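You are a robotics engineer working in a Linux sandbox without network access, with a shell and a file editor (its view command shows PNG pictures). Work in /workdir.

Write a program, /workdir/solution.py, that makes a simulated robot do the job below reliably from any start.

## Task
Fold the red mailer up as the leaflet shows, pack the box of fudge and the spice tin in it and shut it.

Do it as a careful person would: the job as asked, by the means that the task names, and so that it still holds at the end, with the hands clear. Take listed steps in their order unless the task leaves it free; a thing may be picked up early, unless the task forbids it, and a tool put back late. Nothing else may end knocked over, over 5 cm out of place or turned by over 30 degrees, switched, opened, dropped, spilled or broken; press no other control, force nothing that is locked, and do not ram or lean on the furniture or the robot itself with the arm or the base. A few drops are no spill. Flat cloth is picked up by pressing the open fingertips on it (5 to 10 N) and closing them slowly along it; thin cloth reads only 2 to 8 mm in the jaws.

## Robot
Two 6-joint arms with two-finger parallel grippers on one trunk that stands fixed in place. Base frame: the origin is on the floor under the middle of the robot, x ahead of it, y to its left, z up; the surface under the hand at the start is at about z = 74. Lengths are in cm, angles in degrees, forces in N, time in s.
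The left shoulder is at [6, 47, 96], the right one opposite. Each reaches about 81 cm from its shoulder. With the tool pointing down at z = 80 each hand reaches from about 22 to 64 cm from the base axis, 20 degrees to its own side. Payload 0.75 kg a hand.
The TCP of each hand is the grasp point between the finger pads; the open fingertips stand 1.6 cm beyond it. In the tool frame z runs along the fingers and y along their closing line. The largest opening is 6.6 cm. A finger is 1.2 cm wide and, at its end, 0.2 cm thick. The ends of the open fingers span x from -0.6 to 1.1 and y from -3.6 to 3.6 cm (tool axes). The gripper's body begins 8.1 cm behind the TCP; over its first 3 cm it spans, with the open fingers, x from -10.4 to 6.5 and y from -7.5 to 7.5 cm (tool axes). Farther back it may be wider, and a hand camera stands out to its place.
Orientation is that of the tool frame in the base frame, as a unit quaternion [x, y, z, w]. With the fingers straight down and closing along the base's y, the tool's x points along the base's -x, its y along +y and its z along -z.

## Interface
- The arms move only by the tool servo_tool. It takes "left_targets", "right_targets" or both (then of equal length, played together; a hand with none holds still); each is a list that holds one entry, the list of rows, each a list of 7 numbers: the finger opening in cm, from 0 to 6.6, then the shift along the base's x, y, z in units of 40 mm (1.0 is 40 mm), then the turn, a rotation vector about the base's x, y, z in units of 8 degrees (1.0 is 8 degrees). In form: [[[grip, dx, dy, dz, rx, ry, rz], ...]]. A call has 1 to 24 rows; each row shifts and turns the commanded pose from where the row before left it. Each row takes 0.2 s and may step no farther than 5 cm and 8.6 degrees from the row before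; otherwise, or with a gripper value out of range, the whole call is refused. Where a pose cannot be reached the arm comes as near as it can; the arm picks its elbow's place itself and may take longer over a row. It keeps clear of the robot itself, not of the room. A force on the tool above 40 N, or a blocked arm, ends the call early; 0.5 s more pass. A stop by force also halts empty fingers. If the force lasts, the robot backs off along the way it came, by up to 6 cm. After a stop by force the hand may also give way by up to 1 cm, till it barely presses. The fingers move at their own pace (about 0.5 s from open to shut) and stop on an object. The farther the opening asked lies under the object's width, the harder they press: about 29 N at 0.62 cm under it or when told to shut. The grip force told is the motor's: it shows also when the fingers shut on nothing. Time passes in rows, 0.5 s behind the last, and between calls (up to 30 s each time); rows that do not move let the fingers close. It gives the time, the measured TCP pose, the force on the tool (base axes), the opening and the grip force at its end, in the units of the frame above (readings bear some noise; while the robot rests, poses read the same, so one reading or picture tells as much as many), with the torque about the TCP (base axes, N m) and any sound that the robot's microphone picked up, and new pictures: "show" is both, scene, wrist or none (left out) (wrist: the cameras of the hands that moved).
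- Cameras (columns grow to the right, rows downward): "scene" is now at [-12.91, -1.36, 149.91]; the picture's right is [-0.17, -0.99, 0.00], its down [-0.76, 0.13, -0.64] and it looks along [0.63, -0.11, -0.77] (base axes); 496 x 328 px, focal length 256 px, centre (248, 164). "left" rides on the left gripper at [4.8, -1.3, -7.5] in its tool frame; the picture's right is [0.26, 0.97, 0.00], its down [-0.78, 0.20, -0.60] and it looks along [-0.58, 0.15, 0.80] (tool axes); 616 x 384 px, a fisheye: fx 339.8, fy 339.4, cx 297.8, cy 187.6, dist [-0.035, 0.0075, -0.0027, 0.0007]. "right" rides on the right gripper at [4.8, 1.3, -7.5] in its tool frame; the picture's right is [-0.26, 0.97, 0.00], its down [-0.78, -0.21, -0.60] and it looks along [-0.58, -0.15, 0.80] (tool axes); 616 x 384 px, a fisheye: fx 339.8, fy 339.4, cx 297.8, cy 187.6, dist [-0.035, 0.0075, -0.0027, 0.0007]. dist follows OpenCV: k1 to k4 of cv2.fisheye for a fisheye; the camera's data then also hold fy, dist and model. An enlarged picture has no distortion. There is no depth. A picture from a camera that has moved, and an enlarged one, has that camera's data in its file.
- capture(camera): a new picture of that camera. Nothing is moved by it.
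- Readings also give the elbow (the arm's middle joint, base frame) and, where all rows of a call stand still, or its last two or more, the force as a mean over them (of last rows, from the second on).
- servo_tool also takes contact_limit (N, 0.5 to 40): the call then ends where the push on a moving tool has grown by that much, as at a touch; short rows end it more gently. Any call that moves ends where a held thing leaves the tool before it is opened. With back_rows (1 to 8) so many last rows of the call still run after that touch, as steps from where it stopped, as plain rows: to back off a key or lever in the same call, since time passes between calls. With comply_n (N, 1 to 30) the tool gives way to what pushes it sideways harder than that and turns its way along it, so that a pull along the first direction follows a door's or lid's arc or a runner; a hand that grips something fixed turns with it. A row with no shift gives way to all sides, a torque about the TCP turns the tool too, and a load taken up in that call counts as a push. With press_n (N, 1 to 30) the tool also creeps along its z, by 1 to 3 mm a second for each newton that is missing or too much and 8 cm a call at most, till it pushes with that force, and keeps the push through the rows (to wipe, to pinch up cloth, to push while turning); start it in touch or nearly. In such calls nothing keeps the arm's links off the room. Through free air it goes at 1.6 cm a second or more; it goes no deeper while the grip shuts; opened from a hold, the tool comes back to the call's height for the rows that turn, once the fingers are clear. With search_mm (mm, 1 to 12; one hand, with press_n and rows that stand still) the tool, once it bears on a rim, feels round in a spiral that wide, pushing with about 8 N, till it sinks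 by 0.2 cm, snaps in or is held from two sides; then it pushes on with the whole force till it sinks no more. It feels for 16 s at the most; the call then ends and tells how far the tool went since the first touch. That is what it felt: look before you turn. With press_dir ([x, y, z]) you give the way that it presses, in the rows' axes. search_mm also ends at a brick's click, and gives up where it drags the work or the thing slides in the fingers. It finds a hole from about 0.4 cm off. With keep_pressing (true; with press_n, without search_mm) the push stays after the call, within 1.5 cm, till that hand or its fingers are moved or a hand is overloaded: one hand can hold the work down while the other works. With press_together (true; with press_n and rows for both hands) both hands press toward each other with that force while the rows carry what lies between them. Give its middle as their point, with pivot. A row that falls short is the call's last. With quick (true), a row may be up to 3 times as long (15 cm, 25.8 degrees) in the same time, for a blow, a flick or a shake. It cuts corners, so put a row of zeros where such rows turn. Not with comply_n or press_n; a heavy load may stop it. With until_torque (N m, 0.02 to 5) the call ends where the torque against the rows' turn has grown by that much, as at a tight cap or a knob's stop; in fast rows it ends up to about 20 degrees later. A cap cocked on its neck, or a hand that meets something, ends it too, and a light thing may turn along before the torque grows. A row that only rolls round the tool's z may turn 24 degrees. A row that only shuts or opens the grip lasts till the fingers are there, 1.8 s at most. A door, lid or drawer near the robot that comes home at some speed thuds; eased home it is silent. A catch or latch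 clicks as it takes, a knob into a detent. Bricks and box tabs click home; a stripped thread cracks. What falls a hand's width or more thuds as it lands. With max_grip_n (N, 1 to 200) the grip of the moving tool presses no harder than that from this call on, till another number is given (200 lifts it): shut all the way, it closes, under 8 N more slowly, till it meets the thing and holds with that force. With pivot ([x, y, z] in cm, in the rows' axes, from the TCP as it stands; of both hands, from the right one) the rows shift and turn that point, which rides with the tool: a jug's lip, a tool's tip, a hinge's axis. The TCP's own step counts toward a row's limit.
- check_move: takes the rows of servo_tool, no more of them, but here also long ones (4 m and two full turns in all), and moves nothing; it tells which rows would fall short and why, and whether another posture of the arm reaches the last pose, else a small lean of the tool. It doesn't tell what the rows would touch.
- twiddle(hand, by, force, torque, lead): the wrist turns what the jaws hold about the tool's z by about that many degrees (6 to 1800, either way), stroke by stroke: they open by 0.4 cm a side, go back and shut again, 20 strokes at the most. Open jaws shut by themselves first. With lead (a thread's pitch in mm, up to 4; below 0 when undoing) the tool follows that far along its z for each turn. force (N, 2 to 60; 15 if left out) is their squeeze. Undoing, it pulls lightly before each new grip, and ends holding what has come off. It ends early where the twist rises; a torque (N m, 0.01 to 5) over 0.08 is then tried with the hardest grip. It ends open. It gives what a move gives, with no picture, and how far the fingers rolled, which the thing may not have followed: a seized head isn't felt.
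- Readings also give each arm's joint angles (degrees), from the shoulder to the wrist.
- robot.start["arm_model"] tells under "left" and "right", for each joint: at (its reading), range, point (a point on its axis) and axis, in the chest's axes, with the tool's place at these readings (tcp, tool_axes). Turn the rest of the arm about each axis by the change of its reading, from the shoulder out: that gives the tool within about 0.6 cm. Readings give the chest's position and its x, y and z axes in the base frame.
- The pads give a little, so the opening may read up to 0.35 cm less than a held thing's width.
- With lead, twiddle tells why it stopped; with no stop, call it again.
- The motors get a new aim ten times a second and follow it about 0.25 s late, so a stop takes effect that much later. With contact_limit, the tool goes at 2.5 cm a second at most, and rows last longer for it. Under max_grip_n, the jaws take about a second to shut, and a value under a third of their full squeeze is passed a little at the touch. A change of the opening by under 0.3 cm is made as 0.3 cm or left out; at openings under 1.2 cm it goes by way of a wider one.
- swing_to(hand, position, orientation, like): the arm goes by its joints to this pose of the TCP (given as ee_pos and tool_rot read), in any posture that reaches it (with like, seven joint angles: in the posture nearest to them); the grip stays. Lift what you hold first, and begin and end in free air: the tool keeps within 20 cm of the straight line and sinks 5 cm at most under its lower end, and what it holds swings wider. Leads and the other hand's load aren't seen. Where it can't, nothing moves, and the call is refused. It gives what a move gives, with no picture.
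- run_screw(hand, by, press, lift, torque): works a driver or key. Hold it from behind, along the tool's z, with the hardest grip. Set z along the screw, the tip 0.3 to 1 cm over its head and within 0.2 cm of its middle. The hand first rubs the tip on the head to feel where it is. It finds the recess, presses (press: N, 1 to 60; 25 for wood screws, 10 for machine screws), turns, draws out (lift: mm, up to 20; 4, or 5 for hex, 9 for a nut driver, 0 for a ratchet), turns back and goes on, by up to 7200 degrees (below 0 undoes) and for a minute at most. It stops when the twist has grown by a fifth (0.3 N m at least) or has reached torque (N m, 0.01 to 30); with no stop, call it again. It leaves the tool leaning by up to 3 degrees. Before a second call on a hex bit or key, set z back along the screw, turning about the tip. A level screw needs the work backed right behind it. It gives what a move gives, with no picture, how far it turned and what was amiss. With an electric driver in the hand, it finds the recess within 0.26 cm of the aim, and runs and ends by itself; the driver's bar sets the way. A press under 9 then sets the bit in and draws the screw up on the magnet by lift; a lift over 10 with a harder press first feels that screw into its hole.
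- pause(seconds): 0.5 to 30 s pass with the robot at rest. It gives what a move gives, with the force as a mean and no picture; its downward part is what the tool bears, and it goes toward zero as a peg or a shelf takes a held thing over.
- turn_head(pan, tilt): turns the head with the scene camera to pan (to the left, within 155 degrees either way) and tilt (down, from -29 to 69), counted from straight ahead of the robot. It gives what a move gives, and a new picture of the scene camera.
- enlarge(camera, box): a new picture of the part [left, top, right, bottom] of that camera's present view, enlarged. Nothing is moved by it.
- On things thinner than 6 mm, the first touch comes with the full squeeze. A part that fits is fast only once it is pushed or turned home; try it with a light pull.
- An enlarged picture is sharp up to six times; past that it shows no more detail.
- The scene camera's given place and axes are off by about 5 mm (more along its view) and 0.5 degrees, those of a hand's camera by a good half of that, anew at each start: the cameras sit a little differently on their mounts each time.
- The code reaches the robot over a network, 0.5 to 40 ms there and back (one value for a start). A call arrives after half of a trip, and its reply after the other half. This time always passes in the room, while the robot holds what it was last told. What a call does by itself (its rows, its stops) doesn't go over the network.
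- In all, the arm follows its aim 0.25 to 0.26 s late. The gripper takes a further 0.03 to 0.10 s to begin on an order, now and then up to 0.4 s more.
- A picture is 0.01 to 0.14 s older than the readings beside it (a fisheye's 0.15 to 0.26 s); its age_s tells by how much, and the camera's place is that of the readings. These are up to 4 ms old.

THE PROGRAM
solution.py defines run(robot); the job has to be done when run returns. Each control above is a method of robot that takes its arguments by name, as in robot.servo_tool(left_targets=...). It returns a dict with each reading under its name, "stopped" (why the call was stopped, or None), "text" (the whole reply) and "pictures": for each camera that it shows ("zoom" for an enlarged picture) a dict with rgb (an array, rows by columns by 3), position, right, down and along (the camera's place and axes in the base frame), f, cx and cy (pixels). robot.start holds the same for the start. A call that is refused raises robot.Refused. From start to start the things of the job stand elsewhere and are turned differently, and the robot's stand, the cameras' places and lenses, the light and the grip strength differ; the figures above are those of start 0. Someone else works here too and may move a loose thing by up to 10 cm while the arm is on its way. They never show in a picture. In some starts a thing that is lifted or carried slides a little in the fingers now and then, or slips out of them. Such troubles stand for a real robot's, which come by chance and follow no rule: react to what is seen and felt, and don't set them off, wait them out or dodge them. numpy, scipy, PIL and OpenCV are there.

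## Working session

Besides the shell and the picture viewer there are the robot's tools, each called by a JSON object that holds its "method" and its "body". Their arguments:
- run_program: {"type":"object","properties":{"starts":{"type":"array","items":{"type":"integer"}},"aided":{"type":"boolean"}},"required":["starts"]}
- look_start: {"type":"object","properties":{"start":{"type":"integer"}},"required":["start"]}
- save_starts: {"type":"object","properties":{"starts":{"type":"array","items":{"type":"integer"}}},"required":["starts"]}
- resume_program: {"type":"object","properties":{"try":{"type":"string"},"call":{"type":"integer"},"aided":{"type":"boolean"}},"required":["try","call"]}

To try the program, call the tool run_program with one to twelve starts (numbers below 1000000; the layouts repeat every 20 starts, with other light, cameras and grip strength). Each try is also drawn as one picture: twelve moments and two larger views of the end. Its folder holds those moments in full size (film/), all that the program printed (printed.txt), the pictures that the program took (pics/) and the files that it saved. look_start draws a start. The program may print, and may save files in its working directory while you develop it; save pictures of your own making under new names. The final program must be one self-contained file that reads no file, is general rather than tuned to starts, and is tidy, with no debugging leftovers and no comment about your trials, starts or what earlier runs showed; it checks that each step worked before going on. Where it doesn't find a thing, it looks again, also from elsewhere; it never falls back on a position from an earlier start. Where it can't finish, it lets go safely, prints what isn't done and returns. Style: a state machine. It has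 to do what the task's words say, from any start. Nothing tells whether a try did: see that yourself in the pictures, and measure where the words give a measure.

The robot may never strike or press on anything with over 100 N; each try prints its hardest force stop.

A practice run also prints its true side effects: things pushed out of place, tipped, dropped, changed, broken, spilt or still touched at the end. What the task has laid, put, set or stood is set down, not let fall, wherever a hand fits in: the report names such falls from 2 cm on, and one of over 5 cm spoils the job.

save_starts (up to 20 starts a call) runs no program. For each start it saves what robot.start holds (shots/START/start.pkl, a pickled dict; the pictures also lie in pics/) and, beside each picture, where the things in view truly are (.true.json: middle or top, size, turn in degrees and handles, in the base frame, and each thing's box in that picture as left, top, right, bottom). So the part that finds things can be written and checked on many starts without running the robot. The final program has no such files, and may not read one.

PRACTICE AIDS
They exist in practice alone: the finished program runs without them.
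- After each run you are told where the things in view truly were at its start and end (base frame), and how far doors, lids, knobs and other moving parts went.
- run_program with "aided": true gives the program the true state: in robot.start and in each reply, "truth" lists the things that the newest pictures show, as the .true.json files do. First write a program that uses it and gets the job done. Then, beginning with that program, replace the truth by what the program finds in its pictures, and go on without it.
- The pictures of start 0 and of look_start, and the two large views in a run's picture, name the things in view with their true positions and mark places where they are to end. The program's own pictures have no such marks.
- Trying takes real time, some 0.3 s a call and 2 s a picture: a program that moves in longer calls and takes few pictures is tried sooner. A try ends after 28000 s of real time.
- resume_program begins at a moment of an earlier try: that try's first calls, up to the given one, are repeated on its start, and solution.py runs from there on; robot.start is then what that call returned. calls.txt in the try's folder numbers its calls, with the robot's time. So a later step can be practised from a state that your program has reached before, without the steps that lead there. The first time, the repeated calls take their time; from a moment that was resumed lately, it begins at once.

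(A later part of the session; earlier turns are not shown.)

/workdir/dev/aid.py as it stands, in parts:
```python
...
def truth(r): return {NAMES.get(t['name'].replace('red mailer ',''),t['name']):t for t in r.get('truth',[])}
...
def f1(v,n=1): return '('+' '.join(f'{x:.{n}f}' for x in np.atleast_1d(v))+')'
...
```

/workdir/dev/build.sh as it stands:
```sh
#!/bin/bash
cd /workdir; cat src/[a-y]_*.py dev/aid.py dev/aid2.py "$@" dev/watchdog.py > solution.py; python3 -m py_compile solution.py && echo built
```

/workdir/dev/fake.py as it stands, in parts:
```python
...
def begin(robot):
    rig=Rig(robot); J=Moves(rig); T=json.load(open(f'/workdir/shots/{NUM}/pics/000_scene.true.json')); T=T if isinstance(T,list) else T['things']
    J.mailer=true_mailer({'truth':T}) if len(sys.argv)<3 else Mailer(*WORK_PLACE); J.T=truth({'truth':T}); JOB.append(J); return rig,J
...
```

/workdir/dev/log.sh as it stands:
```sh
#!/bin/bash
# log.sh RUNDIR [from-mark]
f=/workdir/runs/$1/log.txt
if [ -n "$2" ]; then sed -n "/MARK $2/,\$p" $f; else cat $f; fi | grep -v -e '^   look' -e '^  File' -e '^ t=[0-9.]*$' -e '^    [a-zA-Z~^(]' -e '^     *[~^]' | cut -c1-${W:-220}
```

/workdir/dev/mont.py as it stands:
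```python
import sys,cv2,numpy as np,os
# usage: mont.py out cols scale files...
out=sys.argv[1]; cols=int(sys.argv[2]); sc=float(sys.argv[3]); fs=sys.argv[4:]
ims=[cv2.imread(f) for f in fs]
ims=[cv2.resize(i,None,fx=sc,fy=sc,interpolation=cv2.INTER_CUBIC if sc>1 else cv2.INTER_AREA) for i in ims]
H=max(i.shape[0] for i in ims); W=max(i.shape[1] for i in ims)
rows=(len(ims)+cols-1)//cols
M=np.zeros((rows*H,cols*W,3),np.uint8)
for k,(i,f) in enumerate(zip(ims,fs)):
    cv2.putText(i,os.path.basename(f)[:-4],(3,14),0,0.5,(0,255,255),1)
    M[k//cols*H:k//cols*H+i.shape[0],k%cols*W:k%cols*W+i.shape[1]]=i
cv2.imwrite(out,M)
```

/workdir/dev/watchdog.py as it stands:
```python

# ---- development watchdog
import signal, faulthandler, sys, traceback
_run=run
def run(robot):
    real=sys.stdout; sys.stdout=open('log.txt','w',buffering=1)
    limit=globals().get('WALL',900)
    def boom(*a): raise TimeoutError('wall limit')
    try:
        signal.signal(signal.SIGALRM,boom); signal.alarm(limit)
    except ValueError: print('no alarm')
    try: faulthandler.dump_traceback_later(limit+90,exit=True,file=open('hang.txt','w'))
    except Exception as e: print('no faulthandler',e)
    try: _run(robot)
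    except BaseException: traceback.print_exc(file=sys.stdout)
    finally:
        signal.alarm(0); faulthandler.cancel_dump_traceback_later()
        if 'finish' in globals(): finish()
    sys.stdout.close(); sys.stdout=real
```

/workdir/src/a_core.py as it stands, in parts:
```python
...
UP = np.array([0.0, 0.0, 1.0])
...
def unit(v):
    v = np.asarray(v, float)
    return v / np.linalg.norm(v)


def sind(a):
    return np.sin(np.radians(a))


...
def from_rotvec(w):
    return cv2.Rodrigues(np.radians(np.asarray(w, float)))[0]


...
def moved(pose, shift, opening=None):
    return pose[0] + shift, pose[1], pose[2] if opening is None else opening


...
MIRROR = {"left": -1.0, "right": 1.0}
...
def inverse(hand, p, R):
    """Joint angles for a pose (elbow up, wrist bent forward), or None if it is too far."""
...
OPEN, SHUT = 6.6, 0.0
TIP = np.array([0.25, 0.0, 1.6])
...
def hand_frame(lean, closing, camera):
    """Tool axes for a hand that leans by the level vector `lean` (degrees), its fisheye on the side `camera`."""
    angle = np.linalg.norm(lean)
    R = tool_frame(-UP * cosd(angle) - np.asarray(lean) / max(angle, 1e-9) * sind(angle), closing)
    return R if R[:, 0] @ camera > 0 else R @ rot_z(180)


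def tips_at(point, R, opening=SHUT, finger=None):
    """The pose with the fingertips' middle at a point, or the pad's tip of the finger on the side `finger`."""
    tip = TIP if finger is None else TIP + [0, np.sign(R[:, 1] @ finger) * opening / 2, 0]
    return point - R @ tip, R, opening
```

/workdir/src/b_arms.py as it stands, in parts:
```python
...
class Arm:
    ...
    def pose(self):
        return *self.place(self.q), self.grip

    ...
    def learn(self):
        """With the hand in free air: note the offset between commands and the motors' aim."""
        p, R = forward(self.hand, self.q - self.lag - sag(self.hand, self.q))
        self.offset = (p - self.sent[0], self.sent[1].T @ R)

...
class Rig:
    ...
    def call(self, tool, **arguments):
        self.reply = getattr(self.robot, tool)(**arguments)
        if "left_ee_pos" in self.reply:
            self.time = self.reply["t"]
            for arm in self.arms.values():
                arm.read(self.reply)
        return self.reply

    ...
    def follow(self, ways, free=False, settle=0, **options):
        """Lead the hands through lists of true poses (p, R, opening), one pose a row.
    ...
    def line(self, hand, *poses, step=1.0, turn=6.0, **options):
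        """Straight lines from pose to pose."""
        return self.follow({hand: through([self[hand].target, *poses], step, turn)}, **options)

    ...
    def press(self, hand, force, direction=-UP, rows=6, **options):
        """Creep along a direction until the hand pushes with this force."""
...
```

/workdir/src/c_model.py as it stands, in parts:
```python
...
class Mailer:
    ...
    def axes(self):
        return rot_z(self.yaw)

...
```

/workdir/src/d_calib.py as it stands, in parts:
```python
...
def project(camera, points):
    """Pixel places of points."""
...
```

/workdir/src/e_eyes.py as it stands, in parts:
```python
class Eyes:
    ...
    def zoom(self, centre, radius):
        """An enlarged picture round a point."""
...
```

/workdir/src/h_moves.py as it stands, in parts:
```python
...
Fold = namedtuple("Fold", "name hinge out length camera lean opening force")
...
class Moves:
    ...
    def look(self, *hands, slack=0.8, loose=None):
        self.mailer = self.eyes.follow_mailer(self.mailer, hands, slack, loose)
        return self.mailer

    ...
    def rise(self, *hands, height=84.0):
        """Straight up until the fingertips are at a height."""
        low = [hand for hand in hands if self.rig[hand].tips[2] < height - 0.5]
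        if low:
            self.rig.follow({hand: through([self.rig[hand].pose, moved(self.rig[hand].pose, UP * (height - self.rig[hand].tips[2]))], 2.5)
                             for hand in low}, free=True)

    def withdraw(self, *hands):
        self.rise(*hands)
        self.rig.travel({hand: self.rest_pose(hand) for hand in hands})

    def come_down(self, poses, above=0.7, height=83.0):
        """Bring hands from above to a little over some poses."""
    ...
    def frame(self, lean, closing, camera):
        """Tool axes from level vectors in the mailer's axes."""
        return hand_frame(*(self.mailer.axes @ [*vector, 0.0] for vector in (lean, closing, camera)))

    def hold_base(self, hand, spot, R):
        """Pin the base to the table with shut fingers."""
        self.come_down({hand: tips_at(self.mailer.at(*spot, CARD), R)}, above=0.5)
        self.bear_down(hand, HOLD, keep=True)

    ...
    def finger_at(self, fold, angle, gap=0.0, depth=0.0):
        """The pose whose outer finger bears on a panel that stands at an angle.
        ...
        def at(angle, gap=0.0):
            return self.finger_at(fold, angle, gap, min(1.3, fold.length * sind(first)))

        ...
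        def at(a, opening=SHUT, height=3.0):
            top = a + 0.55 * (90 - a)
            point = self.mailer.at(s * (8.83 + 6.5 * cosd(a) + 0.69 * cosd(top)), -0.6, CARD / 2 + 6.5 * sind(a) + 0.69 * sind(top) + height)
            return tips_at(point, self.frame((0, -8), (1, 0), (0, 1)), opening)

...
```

{"method": "run_program", "body": {"starts": [13,20], "aided": true}}

```text
start 13: the program ran to its end; ended at 136 s after 88 calls; force stops 0; side effects: gift mailer is still touched; picture: runs/022_start13/film.png
truly, at the start (base frame, cm): red mailer middle [33.2, 8.8, 74.1], turned -50.0 degrees; box of fudge middle [48.3, -19.3, 74.9], turned 10.0 degrees; red mailer inside top [33.5, 9.1, 74.3], turned -50.0 degrees; spice tin middle [59.1, -10.1, 74.9], turned -24.0 degrees; red mailer left back ear middle [32.8, 22.6, 74.1], turned to 0.0 degrees (shut 90.0, open 0.0); red mailer back wall middle [39.9, 14.4, 74.1], turned to -0.0 degrees (shut 90.0, open 0.0); red mailer left lid wing middle [40.0, 27.5, 74.1], turned to 0.0 degrees (shut 90.0, open 0.0); red mailer lid middle [46.4, 19.8, 74.1], turned to -0.0 degrees (shut 90.0, open 0.0); red mailer left outer wall middle [25.5, 18.2, 74.1], turned to -0.0 degrees (shut 90.0, open 0.0); red mailer right front ear middle [33.5, -5.0, 74.1], turned to -0.0 degrees (shut 90.0, open 0.0); red mailer left wall top middle [23.2, 20.9, 74.1], turned to 0.0 degrees (shut 90.0, open 0.0); red mailer tuck flap middle [52.6, 24.9, 74.1], turned to -0.0 degrees (shut 90.0, open 0.0); red mailer left inner wall middle [20.9, 23.6, 74.1], turned to 0.0 degrees (shut 90.0, open 0.0); red mailer right back ear middle [46.7, 5.9, 74.1], turned to 0.0 degrees (shut 90.0, open 0.0);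 red mailer right wall top middle [43.2, -3.2, 74.1], turned to 0.0 degrees (shut 90.0, open 0.0); red mailer right inner wall middle [45.4, -6.0, 74.1], turned to 0.0 degrees (shut 90.0, open 0.0)
truly, at the end (base frame, cm): red mailer middle [39.1, 6.4, 74.1], turned -101.0 degrees; box of fudge middle [48.3, -19.3, 74.9], turned 10.0 degrees; red mailer inside top [39.5, 6.3, 74.3], turned -101.0 degrees; spice tin middle [59.3, -10.2, 74.9], turned -22.0 degrees; red mailer front wall middle [30.7, 8.1, 74.2], turned to 0.2 degrees (shut 90.0, open 0.0); red mailer right outer wall middle [36.8, -5.5, 74.2], turned to 0.0 degrees (shut 90.0, open 0.0); red mailer right back ear middle [45.4, -5.9, 74.2], turned to 0.1 degrees (shut 90.0, open 0.0); red mailer back wall middle [47.6, 4.8, 74.2], turned to 0.0 degrees (shut 90.0, open 0.0); red mailer left front ear middle [32.8, 18.7, 74.2], turned to 0.0 degrees (shut 90.0, open 0.0); red mailer right wall top middle [36.1, -9.0, 74.2], turned to -0.0 degrees (shut 90.0, open 0.0); red mailer right front ear middle [28.7, -2.6, 74.2], turned to 0.0 degrees (shut 90.0, open 0.0); red mailer right inner wall middle [35.5, -12.4, 74.2], turned to 0.0 degrees (shut 90.0, open 0.0); red mailer right lid wing middle [54.0, -6.8, 74.2], turned to 0.0 degrees (shut 90.0, open 0.0); red mailer lid middle [56.0, 3.2, 74.2], turned to -0.0 degrees (shut 90.0, open 0.0); red mailer left outer wall middle [41.4, 18.3, 74.2], turned to 0.0 degrees (shut 90.0, open 0.0); red mailer left back ear middle [49.5, 15.5, 74.2], turned to 0.1 degrees (shut 90.0, open 0.0)
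truly, parts that move: red mailer left back ear turns from 90 (shut) to 0 (open) degrees: 0 at the start, 0 to 0.1 on the way, 0.1 at the end; red mailer back wall turns from 90 (shut) to 0 (open) degrees: -0 at the start, -0 to -0 on the way, 0 at the end; red mailer left lid wing turns from 90 (shut) to 0 (open) degrees: 0 at the start, 0 to 0.1 on the way, 0.1 at the end; red mailer lid turns from 90 (shut) to 0 (open) degrees: -0 at the start, -0 to -0 on the way, -0 at the end; red mailer left outer wall turns from 90 (shut) to 0 (open) degrees: -0 at the start, -0 to -0 on the way, 0 at the end; red mailer right front ear turns from 90 (shut) to 0 (open) degrees: -0 at the start, -0 to -0 on the way, 0 at the end; red mailer left wall top turns from 90 (shut) to 0 (open) degrees: 0 at the start, -0.1 to 0 on the way, -0.1 at the end; red mailer tuck flap turns from 90 (shut) to 0 (open) degrees: -0 at the start, -0 to -0 on the way, 0 at the end

start 20: the program ran to its end; ended at 140 s after 89 calls; force stops 0; side effects: gift mailer is still touched; picture: runs/022_start20/film.png
truly, at the start (base frame, cm): red mailer middle [37.1, 13.8, 74.1], turned -60.0 degrees; box of fudge middle [46.4, -17.6, 74.9], turned 20.0 degrees; red mailer inside top [37.4, 14.0, 74.3], turned -60.0 degrees; spice tin middle [61.3, -19.2, 74.9], turned -130.0 degrees; red mailer front wall middle [29.6, 9.5, 74.1], turned to 0.0 degrees (shut 90.0, open 0.0); red mailer left front ear middle [24.3, 19.0, 74.1], turned to -0.0 degrees (shut 90.0, open 0.0); red mailer left outer wall middle [31.0, 24.3, 74.1], turned to -0.0 degrees (shut 90.0, open 0.0); red mailer left wall top middle [29.3, 27.4, 74.1], turned to 0.0 degrees (shut 90.0, open 0.0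); red mailer back wall middle [44.6, 18.1, 74.1], turned to -0.0 degrees (shut 90.0, open 0.0); red mailer left back ear middle [39.0, 27.4, 74.1], turned to 0.0 degrees (shut 90.0, open 0.0); red mailer left inner wall middle [27.5, 30.4, 74.1], turned to 0.0 degrees (shut 90.0, open 0.0); red mailer right front ear middle [35.1, 0.1, 74.1], turned to -0.0 degrees (shut 90.0, open 0.0); red mailer right outer wall middle [43.1, 3.3, 74.1], turned to -0.0 degrees (shut 90.0, open 0.0); red mailer right back ear middle [49.9, 8.6, 74.1], turned to 0.0 degrees (shut 90.0, open 0.0); red mailer right wall top middle [44.9, 0.2, 74.1], turned to 0.0 degrees (shut 90.0, open 0.0); red mailer lid middle [51.9, 22.3, 74.1], turned to -0.0 degrees (shut 90.0, open 0.0)
truly, at the end (base frame, cm): red mailer middle [38.6, 7.4, 74.1], turned -101.0 degrees; box of fudge middle [46.4, -17.6, 74.9], turned 20.0 degrees; red mailer inside top [39.0, 7.3, 74.3], turned -101.0 degrees; spice tin middle [61.3, -19.2, 74.9], turned -130.0 degrees; red mailer front wall middle [30.2, 9.1, 74.2], turned to 0.3 degrees (shut 90.0, open 0.0); red mailer right back ear middle [44.8, -5.0, 74.2], turned to 0.1 degrees (shut 90.0, open 0.0); red mailer back wall middle [47.1, 5.7, 74.2], turned to 0.0 degrees (shut 90.0, open 0.0); red mailer right outer wall middle [36.2, -4.5, 74.2], turned to 0.0 degrees (shut 90.0, open 0.0); red mailer left front ear middle [32.4, 19.7, 74.2], turned to 0.0 degrees (shut 90.0, open 0.0); red mailer right wall top middle [35.5, -8.0, 74.2], turned to -0.0 degrees (shut 90.0, open 0.0); red mailer right front ear middle [28.1, -1.6, 74.2], turned to 0.0 degrees (shut 90.0, open 0.0); red mailer right inner wall middle [34.8, -11.5, 74.2], turned to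 0.0 degrees (shut 90.0, open 0.0); red mailer right lid wing middle [53.4, -5.9, 74.2], turned to 0.0 degrees (shut 90.0, open 0.0); red mailer lid middle [55.4, 4.0, 74.2], turned to -0.0 degrees (shut 90.0, open 0.0); red mailer left outer wall middle [41.0, 19.2, 74.2], turned to 0.0 degrees (shut 90.0, open 0.0); red mailer left back ear middle [49.1, 16.3, 74.2], turned to 0.1 degrees (shut 90.0, open 0.0)
truly, parts that move: red mailer front wall turns from 90 (shut) to 0 (open) degrees: 0 at the start, 0 to 1.2 on the way, 0.3 at the end; red mailer left front ear turns from 90 (shut) to 0 (open) degrees: -0 at the start, -0 to -0 on the way, 0 at the end; red mailer left outer wall turns from 90 (shut) to 0 (open) degrees: -0 at the start, -0 to 0.1 on the way, 0 at the end; red mailer left wall top turns from 90 (shut) to 0 (open) degrees: 0 at the start, -0.1 to 0 on the way, -0.1 at the end; red mailer back wall turns from 90 (shut) to 0 (open) degrees: -0 at the start, -0 to -0 on the way, 0 at the end; red mailer left back ear turns from 90 (shut) to 0 (open) degrees: 0 at the start, 0 to 0.1 on the way, 0.1 at the end; red mailer left inner wall turns from 90 (shut) to 0 (open) degrees: 0 at the start, 0 to 0.1 on the way, 0 at the end; red mailer right front ear turns from 90 (shut) to 0 (open) degrees: -0 at the start, -0 to -0 on the way, 0 at the end
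```

```bash
cd /workdir && for s in 13 20; do echo == $s; dev/log.sh 022_start$s placed; done; grep look runs/022_start20/log.txt | cut -c1-200
```

```text
== 13
#### MARK placed t 61.5 call 37
      gap -0.54 height 0.12 F (-7 4 2)
      ahead 5.26
lifted t=81.0 | l (34.59 8.46 4.65) e(0.00 0.00 0.00) F(-2 1 -0) g6.56 | r (40.30 1.81 0.50) e(0.33 0.08 -0.03) F(-2 -3 24) g0.00 || M=(37.8, 6.1, 74.1, -92.0, 0)
let go t=84.0 | l (26.00 8.29 4.00) e(0.00 0.00 0.00) F(2 -3 -2) g6.56
      gap 0.01 height 0.10 F (-9 7 7)
      ahead 4.88
lifted t=95.0 | l (34.64 9.08 4.64) e(0.00 0.00 0.00) F(-2 2 -1) g6.56 | r (40.44 1.81 0.50) e(0.45 0.08 -0.03) F(1 -2 23) g0.00 || M=(38.2, 6.2, 74.1, -95.0, 0) | front 1.1
let go t=97.8 | l (26.84 9.43 3.75) e(0.00 0.00 0.00) F(2 -3 -2) g6.56
      gap -0.00 height 0.06 F (-11 8 10)
      ahead 3.71
lifted t=108.3 | l (33.90 9.42 4.13) e(0.00 0.00 0.00) F(-1 2 -1) g6.56 | r (40.59 1.80 0.49) e(0.60 0.06 -0.04) F(1 -3 24) g0.00 || M=(38.5, 6.3, 74.1, -97.0, 0)
let go t=110.7 | l (27.44 10.04 3.51) e(0.00 0.00 0.00) F(3 -2 -1) g6.56
      gap -0.03 height 0.02 F (-13 7 7)
      ahead 4.07
lifted t=121.1 | l (34.71 9.60 4.43) e(0.00 0.00 0.00) F(-2 2 -1) g6.56 || M=(38.8, 6.4, 74.1, -99.0, 0)
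let go t=123.7 | l (27.94 10.54 3.54) e(0.00 0.00 0.00) F(2 -3 -1) g6.56 || M=(38.7, 6.4, 74.1, -99.0, 0)
      gap -0.02 height 0.09 F (-10 8 9)
      ahead 3.25
lifted t=134.1 | l (34.23 9.87 4.29) e(0.00 0.00 0.00) F(-2 1 -1) g6.56 | r (40.80 1.73 0.51) e(0.79 -0.01 -0.03) F(4 0 23) g0.00 || M=(39.1, 6.4, 74.1, -101.0, 0) | front 0.2
let go t=136.4 | l (28.29 10.86 3.55) e(0.00 0.00 0.00) F(3 -4 -2) g6.56
Traceback (most recent call last):
<run_path>.Trouble: could not lift the front
== 20
#### MARK placed t 64.6 call 38
      gap -0.71 height 0.33 F (-7 4 4)
      ahead 5.38
lifted t=84.0 | l (35.40 8.52 4.69) e(0.00 0.00 0.00) F(-0 1 -2) g6.56 | r (40.80 1.98 0.49) e(0.42 0.09 -0.02) F(1 0 22) g0.00 || M=(37.3, 7.1, 74.1, -93.0, 0)
let go t=87.2 | l (26.49 8.54 4.17) e(0.00 0.00 0.00) F(2 -2 -1) g6.56
      gap -0.44 height 0.17 F (-10 7 6)
      ahead 5.09
lifted t=98.0 | l (35.98 9.09 4.96) e(0.00 0.00 0.00) F(-2 2 -1) g6.56 | r (40.93 1.94 0.48) e(0.55 0.05 -0.04) F(0 -1 23) g0.00 || M=(37.7, 7.2, 74.1, -95.0, 0)
let go t=100.9 | l (27.56 9.84 4.09) e(0.00 0.00 0.00) F(1 -3 -1) g6.56
      gap -0.37 height 0.15 F (-11 7 7)
      ahead 4.64
lifted t=111.3 | l (35.77 9.46 4.55) e(0.00 0.00 0.00) F(-1 0 -1) g6.56 || M=(38.0, 7.3, 74.1, -97.0, 0)
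let go t=114.1 | l (27.98 10.46 3.72) e(0.00 0.00 0.00) F(1 -2 -1) g6.56
      gap -0.46 height 0.15 F (-10 9 7)
      ahead 4.48
lifted t=124.3 | l (36.06 9.51 4.79) e(0.00 0.00 0.00) F(-2 1 -1) g6.56 | r (41.13 1.89 0.50) e(0.73 -0.01 -0.02) F(1 -4 25) g0.00 || M=(38.3, 7.3, 74.1, -99.0, 0) | front 1.2
let go t=127.0 | l (28.36 10.71 3.79) e(0.00 0.00 0.00) F(2 -2 -2) g6.56
      gap -0.49 height 0.12 F (-11 8 8)
      ahead 3.48
lifted t=137.4 | l (35.55 9.98 4.33) e(0.00 0.00 0.00) F(-1 1 -1) g6.56 | r (41.24 1.85 0.48) e(0.84 -0.05 -0.04) F(4 -1 24) g0.00 || M=(38.6, 7.4, 74.1, -101.0, 0) | front 0.3
let go t=139.9 | l (28.84 11.27 3.57) e(0.00 0.00 0.00) F(2 -3 -2) g6.56
Traceback (most recent call last):
<run_path>.Trouble: could not lift the front
   look () -> 36.03 6.26 -80.7 moved 0.43 -0.54 -0.7 n=[321] {} true [35.6, 6.8, 74.2] -80.0
   look () -> 36.61 5.69 -88.3 moved 0.41 -0.61 -0.3 n=[321] {} true [36.2, 6.3, 74.2] -88.0
   look () -> 36.81 6.04 -88.4 moved 0.20 0.35 -0.1 n=[271] {} true [36.4, 6.6, 74.1] -88.0
   look ('left',) -> 36.83 6.07 -88.4 moved 0.02 0.03 0.0 n=[213, 62] [ 0.11  0.03  0.13  0.09 -0.06  0.1 ] {} true [36.4, 6.6, 74.1] -88.0
   look ('left',) -> 37.73 6.49 -93.9 moved 0.90 0.42 -5.5 n=[205, 61] [ 0.2   0.06 -0.13 -0.02 -0.02  0.01] {} true [37.3, 7.1, 74.1] -93.0
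   look ('left',) -> 38.10 6.60 -96.0 moved 0.36 0.11 -2.1 n=[197, 67] [-0.05  0.01 -0.01  0.    0.06  0.06] {} true [37.7, 7.2, 74.1] -95.0
   look ('left',) -> 38.35 6.67 -97.8 moved 0.26 0.07 -1.8 n=[202, 60] [ 0.11  0.03 -0.01  0.01  0.03  0.06] {} true [38.0, 7.3, 74.1] -97.0
   look ('left',) -> 38.63 6.73 -99.6 moved 0.28 0.06 -1.8 n=[200, 66] [ 0.02 -0.07 -0.02 -0.    0.04  0.1 ] {} true [38.3, 7.3, 74.1] -99.0
    J.crease('left',Fold('front',(-2.8,-5.4),(0,-1),6.5,(1,0),(-8,-4),OPEN,9),142,30); J.note('front',['left']); J.look()
```

```bash
cd /workdir && cat > dev/e13.py <<'EOF'

WALL=3500; VERBOSE=0
def tipzoom(J,hand,fold):
    a=J.rig[hand]; cam=J.eyes.hand(hand); out=J.mailer.axes@[*fold.out,0.0]; p,R,o=a.pose
    x,y=project(cam,p+R@(TIP+[0,np.sign(R[:,1]@out)*o/2,0])); J.rig.call('enlarge',camera=hand,box=[int(x-50),int(y-40),int(x+50),int(y+26)])
def ang(J):
    J.eyes.zoom(J.mailer.at(0,4,3),17); T=truth(J.rig.reply)
    if 'front' not in T: J.eyes.hand('left'); T=truth(J.rig.reply)
    return T['front']['now'] if 'front' in T else None
def trial(J,lean,force,touch,down,pre,pic=False,opening=OPEN):
    hand='left'; rig=J.rig; arm=rig[hand]; fold=Fold('front',(3.5,-5.4),(0,-1),6.5,(1,0),lean,opening,force)
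    inward=J.mailer.axes[:,1]; at=lambda a,g=0.0: J.finger_at(fold,a,g)
    rig.line(hand,moved(at(0,0.8),1.6*UP),step=1.5,free=True); J.look(hand)
    rig.line(hand,moved(at(0,0.7),0.9*UP),moved(at(0,0.35),0.5*UP),step=0.5,free=True)
    rig.press(hand,touch,-UP,rows=9); o=f"lean {lean} N {force} touch {touch} down {down} pre {pre}: z0 {arm.pose[0][2]-at(0)[0][2]:.2f} Fz {arm.force[2]:.0f}"
    if pic: tipzoom(J,hand,fold)
    for k in range(3):
        rig.press(hand,force,unit(inward-down*UP),rows=7); gap=(at(0)[0]-arm.pose[0])@inward
        if gap<0.05: break
    if pre: rig.follow({hand:[moved(arm.pose,0.025*UP)]},settle=5,press_n=force,press_dir=[float(x) for x in inward])
    gap=(at(0)[0]-arm.pose[0])@inward; p0=arm.pose
    o+=f" | gap {gap:.2f} z {arm.pose[0][2]-at(0)[0][2]:.2f} F{f1(arm.force,0)}"
    if pic: tipzoom(J,hand,fold)
    for hs in ((0.1,0.2,0.35),(0.6,0.9,1.15)):
        rig.follow({hand:[moved(p0,h*UP) for h in hs]},settle=1,press_n=force,press_dir=[float(x) for x in inward])
        a=ang(J); o+=f" | up {arm.pose[0][2]-p0[0][2]:.2f} in {(arm.pose[0]-p0[0])@inward:.2f} edge {6.5*sind(a or 0):.2f} F{f1(arm.force,0)}"
        if pic: tipzoom(J,hand,fold)
        if (arm.pose[0]-p0[0])@inward>1: break
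    print(o); rig.line(hand,moved(arm.pose,1.0*UP*((arm.pose[0]-p0[0])@inward>1)-1.2*inward),free=True)
def run(robot):
    rig,J=begin(robot)
    J.hold_base('right',(4.5,3.3),J.frame((28,0),(0,1),(-1,0))); J.look()
    J.come_down({'left':J.finger_at(Fold('front',(3.5,-5.4),(0,-1),6.5,(1,0),(-8,-4),OPEN,9),0,0.8)},above=1.6)
    for k,args in enumerate([((-8,-4),9,3,0.08,0,True),((-8,-4),9,3,0.08,1),((-8,-11),9,3,0.08,0,True),((-8,4),9,3,0.08,0,True),((-2,-4),9,3,0.08,0),((-8,-4),9,8,0.3,0),((-8,-4),13,3,0.08,0),((-8,0),9,3,0.08,0),((-8,10),9,3,0.08,0),((-8,-4),6,3,0.08,0)]):
        try: trial(J,*args)
        except Trouble as e: print(args,e); J.rise('left',height=77)
        if k%3==2: J.rise('right',height=76); J.look(); J.hold_base('right',(4.5,3.3),J.frame((28,0),(0,1),(-1,0)))
EOF
dev/build.sh dev/e13.py
```

```text
built
```

{"method": "resume_program", "body": {"try": "022_start20", "call": 38, "aided": true}}

```text
start 20: the program ran to its end; ended at 177 s after 124 calls; force stops 0; side effects: gift mailer is still touched; picture: runs/023_start20/film.png
truly, at the start (base frame, cm): red mailer middle [37.1, 13.8, 74.1], turned -60.0 degrees; box of fudge middle [46.4, -17.6, 74.9], turned 20.0 degrees; red mailer inside top [37.4, 14.0, 74.3], turned -60.0 degrees; spice tin middle [61.3, -19.2, 74.9], turned -130.0 degrees; red mailer front wall middle [29.6, 9.5, 74.1], turned to 0.0 degrees (shut 90.0, open 0.0); red mailer left front ear middle [24.3, 19.0, 74.1], turned to -0.0 degrees (shut 90.0, open 0.0); red mailer left outer wall middle [31.0, 24.3, 74.1], turned to -0.0 degrees (shut 90.0, open 0.0); red mailer left wall top middle [29.3, 27.4, 74.1], turned to 0.0 degrees (shut 90.0, open 0.0); red mailer back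 wall middle [44.6, 18.1, 74.1], turned to -0.0 degrees (shut 90.0, open 0.0); red mailer left back ear middle [39.0, 27.4, 74.1], turned to 0.0 degrees (shut 90.0, open 0.0); red mailer left inner wall middle [27.5, 30.4, 74.1], turned to 0.0 degrees (shut 90.0, open 0.0); red mailer right front ear middle [35.1, 0.1, 74.1], turned to -0.0 degrees (shut 90.0, open 0.0); red mailer right outer wall middle [43.1, 3.3, 74.1], turned to -0.0 degrees (shut 90.0, open 0.0); red mailer right back ear middle [49.9, 8.6, 74.1], turned to 0.0 degrees (shut 90.0, open 0.0); red mailer right wall top middle [44.9, 0.2, 74.1], turned to 0.0 degrees (shut 90.0, open 0.0); red mailer lid middle [51.9, 22.3, 74.1], turned to -0.0 degrees (shut 90.0, open 0.0)
truly, at the end (base frame, cm): red mailer middle [40.7, 9.1, 74.1], turned -93.0 degrees; box of fudge middle [46.4, -17.6, 74.9], turned 20.0 degrees; red mailer inside top [41.1, 9.1, 74.3], turned -93.0 degrees; spice tin middle [61.3, -19.2, 74.9], turned -130.0 degrees; red mailer front wall middle [32.1, 9.6, 74.2], turned to -0.0 degrees (shut 90.0, open 0.0); red mailer right outer wall middle [40.0, -3.0, 74.2], turned to 0.0 degrees (shut 90.0, open 0.0); red mailer right back ear middle [48.5, -2.3, 74.2], turned to 0.1 degrees (shut 90.0, open 0.0); red mailer back wall middle [49.3, 8.6, 74.1], turned to 0.0 degrees (shut 90.0, open 0.0); red mailer right front ear middle [31.5, -1.2, 74.2], turned to 0.0 degrees (shut 90.0, open 0.0); red mailer right wall top middle [39.7, -6.6, 74.2], turned to -0.0 degrees (shut 90.0, open 0.0); red mailer right inner wall middle [39.5, -10.1, 74.2], turned to 0.0 degrees (shut 90.0, open 0.0); red mailer left front ear middle [32.9, 20.5, 74.2], turned to 0.0 degrees (shut 90.0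, open 0.0); red mailer right lid wing middle [57.2, -2.0, 74.2], turned to 0.0 degrees (shut 90.0, open 0.0); red mailer lid middle [57.8, 8.1, 74.2], turned to 0.0 degrees (shut 90.0, open 0.0); red mailer left outer wall middle [41.4, 21.2, 74.2], turned to 0.0 degrees (shut 90.0, open 0.0); red mailer left back ear middle [49.8, 19.4, 74.2], turned to 0.1 degrees (shut 90.0, open 0.0)
truly, parts that move: red mailer front wall turns from 90 (shut) to 0 (open) degrees: 0 at the start, 0 to 5.4 on the way, -0 at the end; red mailer left front ear turns from 90 (shut) to 0 (open) degrees: -0 at the start, -0 to -0 on the way, 0 at the end; red mailer left outer wall turns from 90 (shut) to 0 (open) degrees: -0 at the start, -0 to 0.2 on the way, 0 at the end; red mailer left wall top turns from 90 (shut) to 0 (open) degrees: 0 at the start, -0.1 to 0 on the way, -0 at the end; red mailer back wall turns from 90 (shut) to 0 (open) degrees: -0 at the start, -0 to -0 on the way, 0 at the end; red mailer left back ear turns from 90 (shut) to 0 (open) degrees: 0 at the start, 0 to 0.1 on the way, 0.1 at the end; red mailer left inner wall turns from 90 (shut) to 0 (open) degrees: 0 at the start, 0 to 0.1 on the way, 0 at the end; red mailer right front ear turns from 90 (shut) to 0 (open) degrees: -0 at the start, -0 to -0 on the way, 0 at the end
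```

```bash
cd /workdir && W=300 dev/log.sh 023_start20; ls runs/023_start20/pics | grep png | tr '\n' ' '
```

```text
lean (-8, -4) N 9 touch 3 down 0.08 pre 0: z0 0.36 Fz 1 | gap -0.35 z 0.33 F(-10 6 6) | up 0.20 in 0.28 edge 0.24 F(-8 2 -2) | up 0.36 in 0.39 edge 0.36 F(-8 -1 -3)
lean (-8, -4) N 9 touch 3 down 0.08 pre 1: z0 0.07 Fz 6 | gap -0.61 z 0.28 F(-11 4 -1) | up 0.12 in 0.05 edge 0.49 F(-10 4 -2) | up 0.22 in 0.28 edge 0.56 F(-7 -2 -3)
lean (-8, -11) N 9 touch 3 down 0.08 pre 0: z0 -0.04 Fz 10 | gap -0.38 z -0.04 F(-9 7 8) | up 0.10 in 0.06 edge 0.19 F(-8 1 -2) | up 0.36 in 0.22 edge 0.44 F(-8 -2 -3)
lean (-8, 4) N 9 touch 3 down 0.08 pre 0: z0 0.88 Fz 4 | gap -0.95 z 0.86 F(-4 4 4) | up 1.09 in 1.90 edge 0.00 F(-2 3 1)
lean (-2, -4) N 9 touch 3 down 0.08 pre 0: z0 -0.30 Fz 8 | gap -0.15 z -0.31 F(-7 8 8) | up 0.35 in 0.44 edge 0.33 F(-6 4 -1) | up 0.51 in 0.61 edge 0.52 F(-7 1 -2)
lean (-8, -4) N 9 touch 8 down 0.3 pre 0: z0 0.09 Fz 11 | gap -0.17 z 0.12 F(-7 7 8) | up 0.35 in 0.38 edge 0.52 F(-10 5 0) | up 0.28 in 0.42 edge 0.42 F(-6 -0 -3)
lean (-8, -4) N 13 touch 3 down 0.08 pre 0: z0 0.04 Fz 7 | gap -0.63 z 0.01 F(-12 10 12) | up 0.49 in 0.59 edge 0.61 F(-11 4 -1) | up 0.42 in 0.81 edge 0.57 F(-10 1 -2)
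lean (-8, 0) N 9 touch 3 down 0.08 pre 0: z0 0.17 Fz 5 | gap -0.58 z 0.20 F(-10 8 8) | up 0.99 in 2.05 edge 0.00 F(-2 2 0)
((-8, 10), 9, 3, 0.08, 0) the hands would meet
Traceback (most recent call last):
<run_path>.Trouble: the hands would meet
054_zoom.png 059_zoom.png 060_left.png 064_left.png 065_zoom.png 067_left.png 068_zoom.png 070_zoom.png 071_left.png 072_zoom.png 075_zoom.png 076_left.png 077_zoom.png 080_zoom.png 081_left.png 089_zoom.png 091_zoom.png 094_zoom.png 095_left.png 099_left.png 100_zoom.png 102_left.png 103_zoom.png 106_zoom.png 107_left.png 108_zoom.png 110_zoom.png 111_left.png 112_zoom.png 115_zoom.png 121_zoom.png 122_left.png 126_left.png 127_zoom.png 129_left.png 130_zoom.png 132_zoom.png 133_left.png 134_zoom.png 137_zoom.png 138_left.png 144_zoom.png 147_zoom.png 150_zoom.png 151_left.png 157_zoom.png 159_zoom.png 162_zoom.png 168_zoom.png 169_left.png 175_zoom.png 177_zoom.png 180_zoom.png 181_left.png 187_zoom.png 
```

```bash
cd /workdir && python3 dev/mont.py /tmp/m.png 4 0.75 runs/023_start20/pics/{065,068,072,077,100,103,108,112}_zoom.png && sed -n '44,62p' runs/023_start20/calls.txt | cut -c1-330
```

```text
44 75.2 s servo_tool
45 76.2 s servo_tool
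46 76.2 s enlarge
47 76.2 s capture
48 77.6 s servo_tool
49 79.9 s servo_tool
50 79.9 s capture
51 79.9 s enlarge
52 81.8 s servo_tool
53 81.9 s capture
54 81.9 s enlarge
55 83.4 s servo_tool
56 83.4 s enlarge
57 83.4 s capture
58 83.5 s enlarge
59 85.0 s servo_tool
60 85.0 s enlarge
61 85.0 s capture
62 85.0 s enlarge
```

View /tmp/m.png

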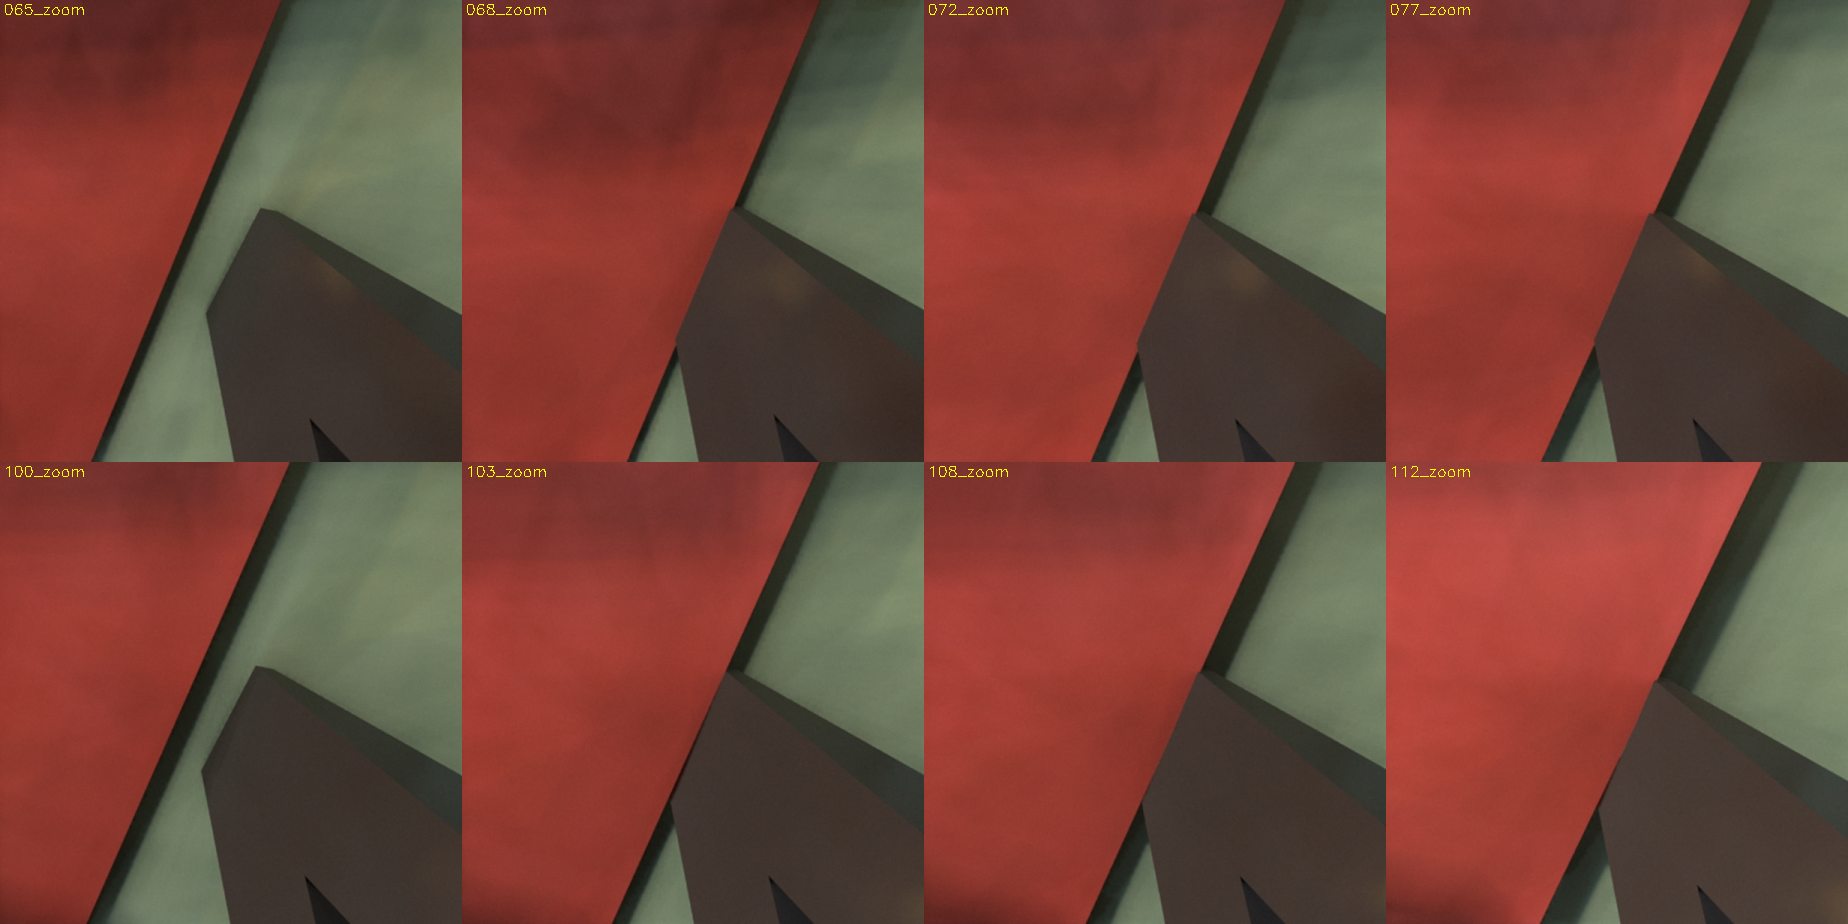

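```bash
cd /workdir && cat > dev/e14.py <<'EOF'

WALL=1500; VERBOSE=0
DATA=[]
def raw(rig,hand,d,rot=(0,0,0)):
    a=rig[hand]; d=np.array(d,float); n=3
    rig.call('servo_tool',**{hand+'_targets':[[[0.0,*map(float,d/4/n),*map(float,np.array(rot)/8/n)]]*n+[[0.0]*7]*3]})
    a.sent=(a.sent[0]+d,from_rotvec(rot)@a.sent[1]); r=rig.reply
    qc=inverse(hand,a.sent[0]+a.offset[0],a.sent[1]@a.offset[1])
    DATA.append((hand,qc,a.q.copy(),a.force.copy(),np.array(r[hand+'_torque']),len(DATA)))
    print(hand,d,'p',a.read_pose[0],'dq',qc-a.q,'F',a.force,'T',r[hand+'_torque'],r['stopped'])
def run(robot):
    rig,J=begin(robot)
    for hand,pt in (('left',(25,32,74)),('right',(40,-22,74))):
        J.come_down({hand:tips_at(np.array(pt,float),hand_frame([0,0,0],[1,0,0],[0,MIRROR[hand],0]))},above=0.6)
        for d in [(0,0,-0.5)]*5+[(0.5,0,0)]*2+[(-0.5,0,0)]*4+[(0.5,0,0)]*2+[(0,0.5,0)]*2+[(0,-0.5,0)]*4+[(0,0.5,0)]*2+[(0,0,0.7)]*5: raw(rig,hand,d)
        rig[hand].goal=rig[hand].q.copy(); rig[hand].learn(); J.withdraw(hand)
    pickle.dump(DATA,open('data.pkl','wb'))
EOF
dev/build.sh dev/e14.py
```

```text
built
```

{"method": "resume_program", "body": {"try": "022_start20", "call": 38, "aided": true}}

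```text
start 20: the program ran to its end; ended at 166 s after 60 calls; force stops 1, the hardest at 42 N; side effects: none; picture: runs/024_start20/film.png
truly, at the start (base frame, cm): red mailer middle [37.1, 13.8, 74.1], turned -60.0 degrees; box of fudge middle [46.4, -17.6, 74.9], turned 20.0 degrees; red mailer inside top [37.4, 14.0, 74.3], turned -60.0 degrees; spice tin middle [61.3, -19.2, 74.9], turned -130.0 degrees; red mailer front wall middle [29.6, 9.5, 74.1], turned to 0.0 degrees (shut 90.0, open 0.0); red mailer left front ear middle [24.3, 19.0, 74.1], turned to -0.0 degrees (shut 90.0, open 0.0); red mailer left outer wall middle [31.0, 24.3, 74.1], turned to -0.0 degrees (shut 90.0, open 0.0); red mailer left wall top middle [29.3, 27.4, 74.1], turned to 0.0 degrees (shut 90.0, open 0.0); red mailer back wall middle [44.6, 18.1, 74.1], turned to -0.0 degrees (shut 90.0, open 0.0); red mailer left back ear middle [39.0, 27.4, 74.1], turned to 0.0 degrees (shut 90.0, open 0.0); red mailer left inner wall middle [27.5, 30.4, 74.1], turned to 0.0 degrees (shut 90.0, open 0.0); red mailer right front ear middle [35.1, 0.1, 74.1], turned to -0.0 degrees (shut 90.0, open 0.0); red mailer right outer wall middle [43.1, 3.3, 74.1], turned to -0.0 degrees (shut 90.0, open 0.0); red mailer right back ear middle [49.9, 8.6, 74.1], turned to 0.0 degrees (shut 90.0, open 0.0); red mailer right wall top middle [44.9, 0.2, 74.1], turned to 0.0 degrees (shut 90.0, open 0.0); red mailer lid middle [51.9, 22.3, 74.1], turned to -0.0 degrees (shut 90.0, open 0.0)
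truly, at the end (base frame, cm): red mailer middle [36.2, 6.3, 74.2], turned -88.0 degrees; box of fudge middle [46.6, -17.5, 74.9], turned 20.0 degrees; red mailer inside top [36.6, 6.3, 74.3], turned -88.0 degrees; spice tin middle [61.3, -19.2, 74.9], turned -130.0 degrees; red mailer left inner wall middle [35.4, 25.5, 74.2], turned to 0.0 degrees (shut 90.0, open 0.0); red mailer right inner wall middle [37.0, -12.9, 74.2], turned to 0.0 degrees (shut 90.0, open 0.0); red mailer left wall top middle [35.6, 21.9, 74.2], turned to -0.0 degrees (shut 90.0, open 0.0); red mailer right wall top middle [36.8, -9.4, 74.2], turned to -0.0 degrees (shut 90.0, open 0.0); red mailer left outer wall middle [35.7, 18.3, 74.2], turned to 0.0 degrees (shut 90.0, open 0.0); red mailer left front ear middle [27.3, 16.8, 74.2], turned to 0.0 degrees (shut 90.0, open 0.0); red mailer right outer wall middle [36.7, -5.8, 74.2], turned to 0.0 degrees (shut 90.0, open 0.0); red mailer right front ear middle [28.1, -5.0, 74.2], turned to 0.0 degrees (shut 90.0, open 0.0); red mailer left back ear middle [44.3, 17.5, 74.2], turned to 0.0 degrees (shut 90.0, open 0.0); red mailer right back ear middle [45.1, -4.3, 74.2], turned to 0.0 degrees (shut 90.0, open 0.0); red mailer front wall middle [27.6, 5.9, 74.2], turned to 0.0 degrees (shut 90.0, open 0.0); red mailer left lid wing middle [52.9, 17.0, 74.2], turned to 0.0 degrees (shut 90.0, open 0.0)
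truly, parts that move: red mailer front wall turns from 90 (shut) to 0 (open) degrees: 0 at the start, 0 to 0 on the way, 0 at the end; red mailer left front ear turns from 90 (shut) to 0 (open) degrees: -0 at the start, -0 to -0 on the way, 0 at the end; red mailer left outer wall turns from 90 (shut) to 0 (open) degrees: -0 at the start, -0 to -0 on the way, 0 at the end; red mailer left wall top turns from 90 (shut) to 0 (open) degrees: 0 at the start, 0 to 0 on the way, -0 at the end; red mailer back wall turns from 90 (shut) to 0 (open) degrees: -0 at the start, -0 to -0 on the way, -0 at the end; red mailer left back ear turns from 90 (shut) to 0 (open) degrees: 0 at the start, 0 to 0 on the way, 0 at the end; red mailer left inner wall turns from 90 (shut) to 0 (open) degrees: 0 at the start, 0 to 0 on the way, 0 at the end; red mailer right front ear turns from 90 (shut) to 0 (open) degrees: -0 at the start, -0 to -0 on the way, 0 at the end
```

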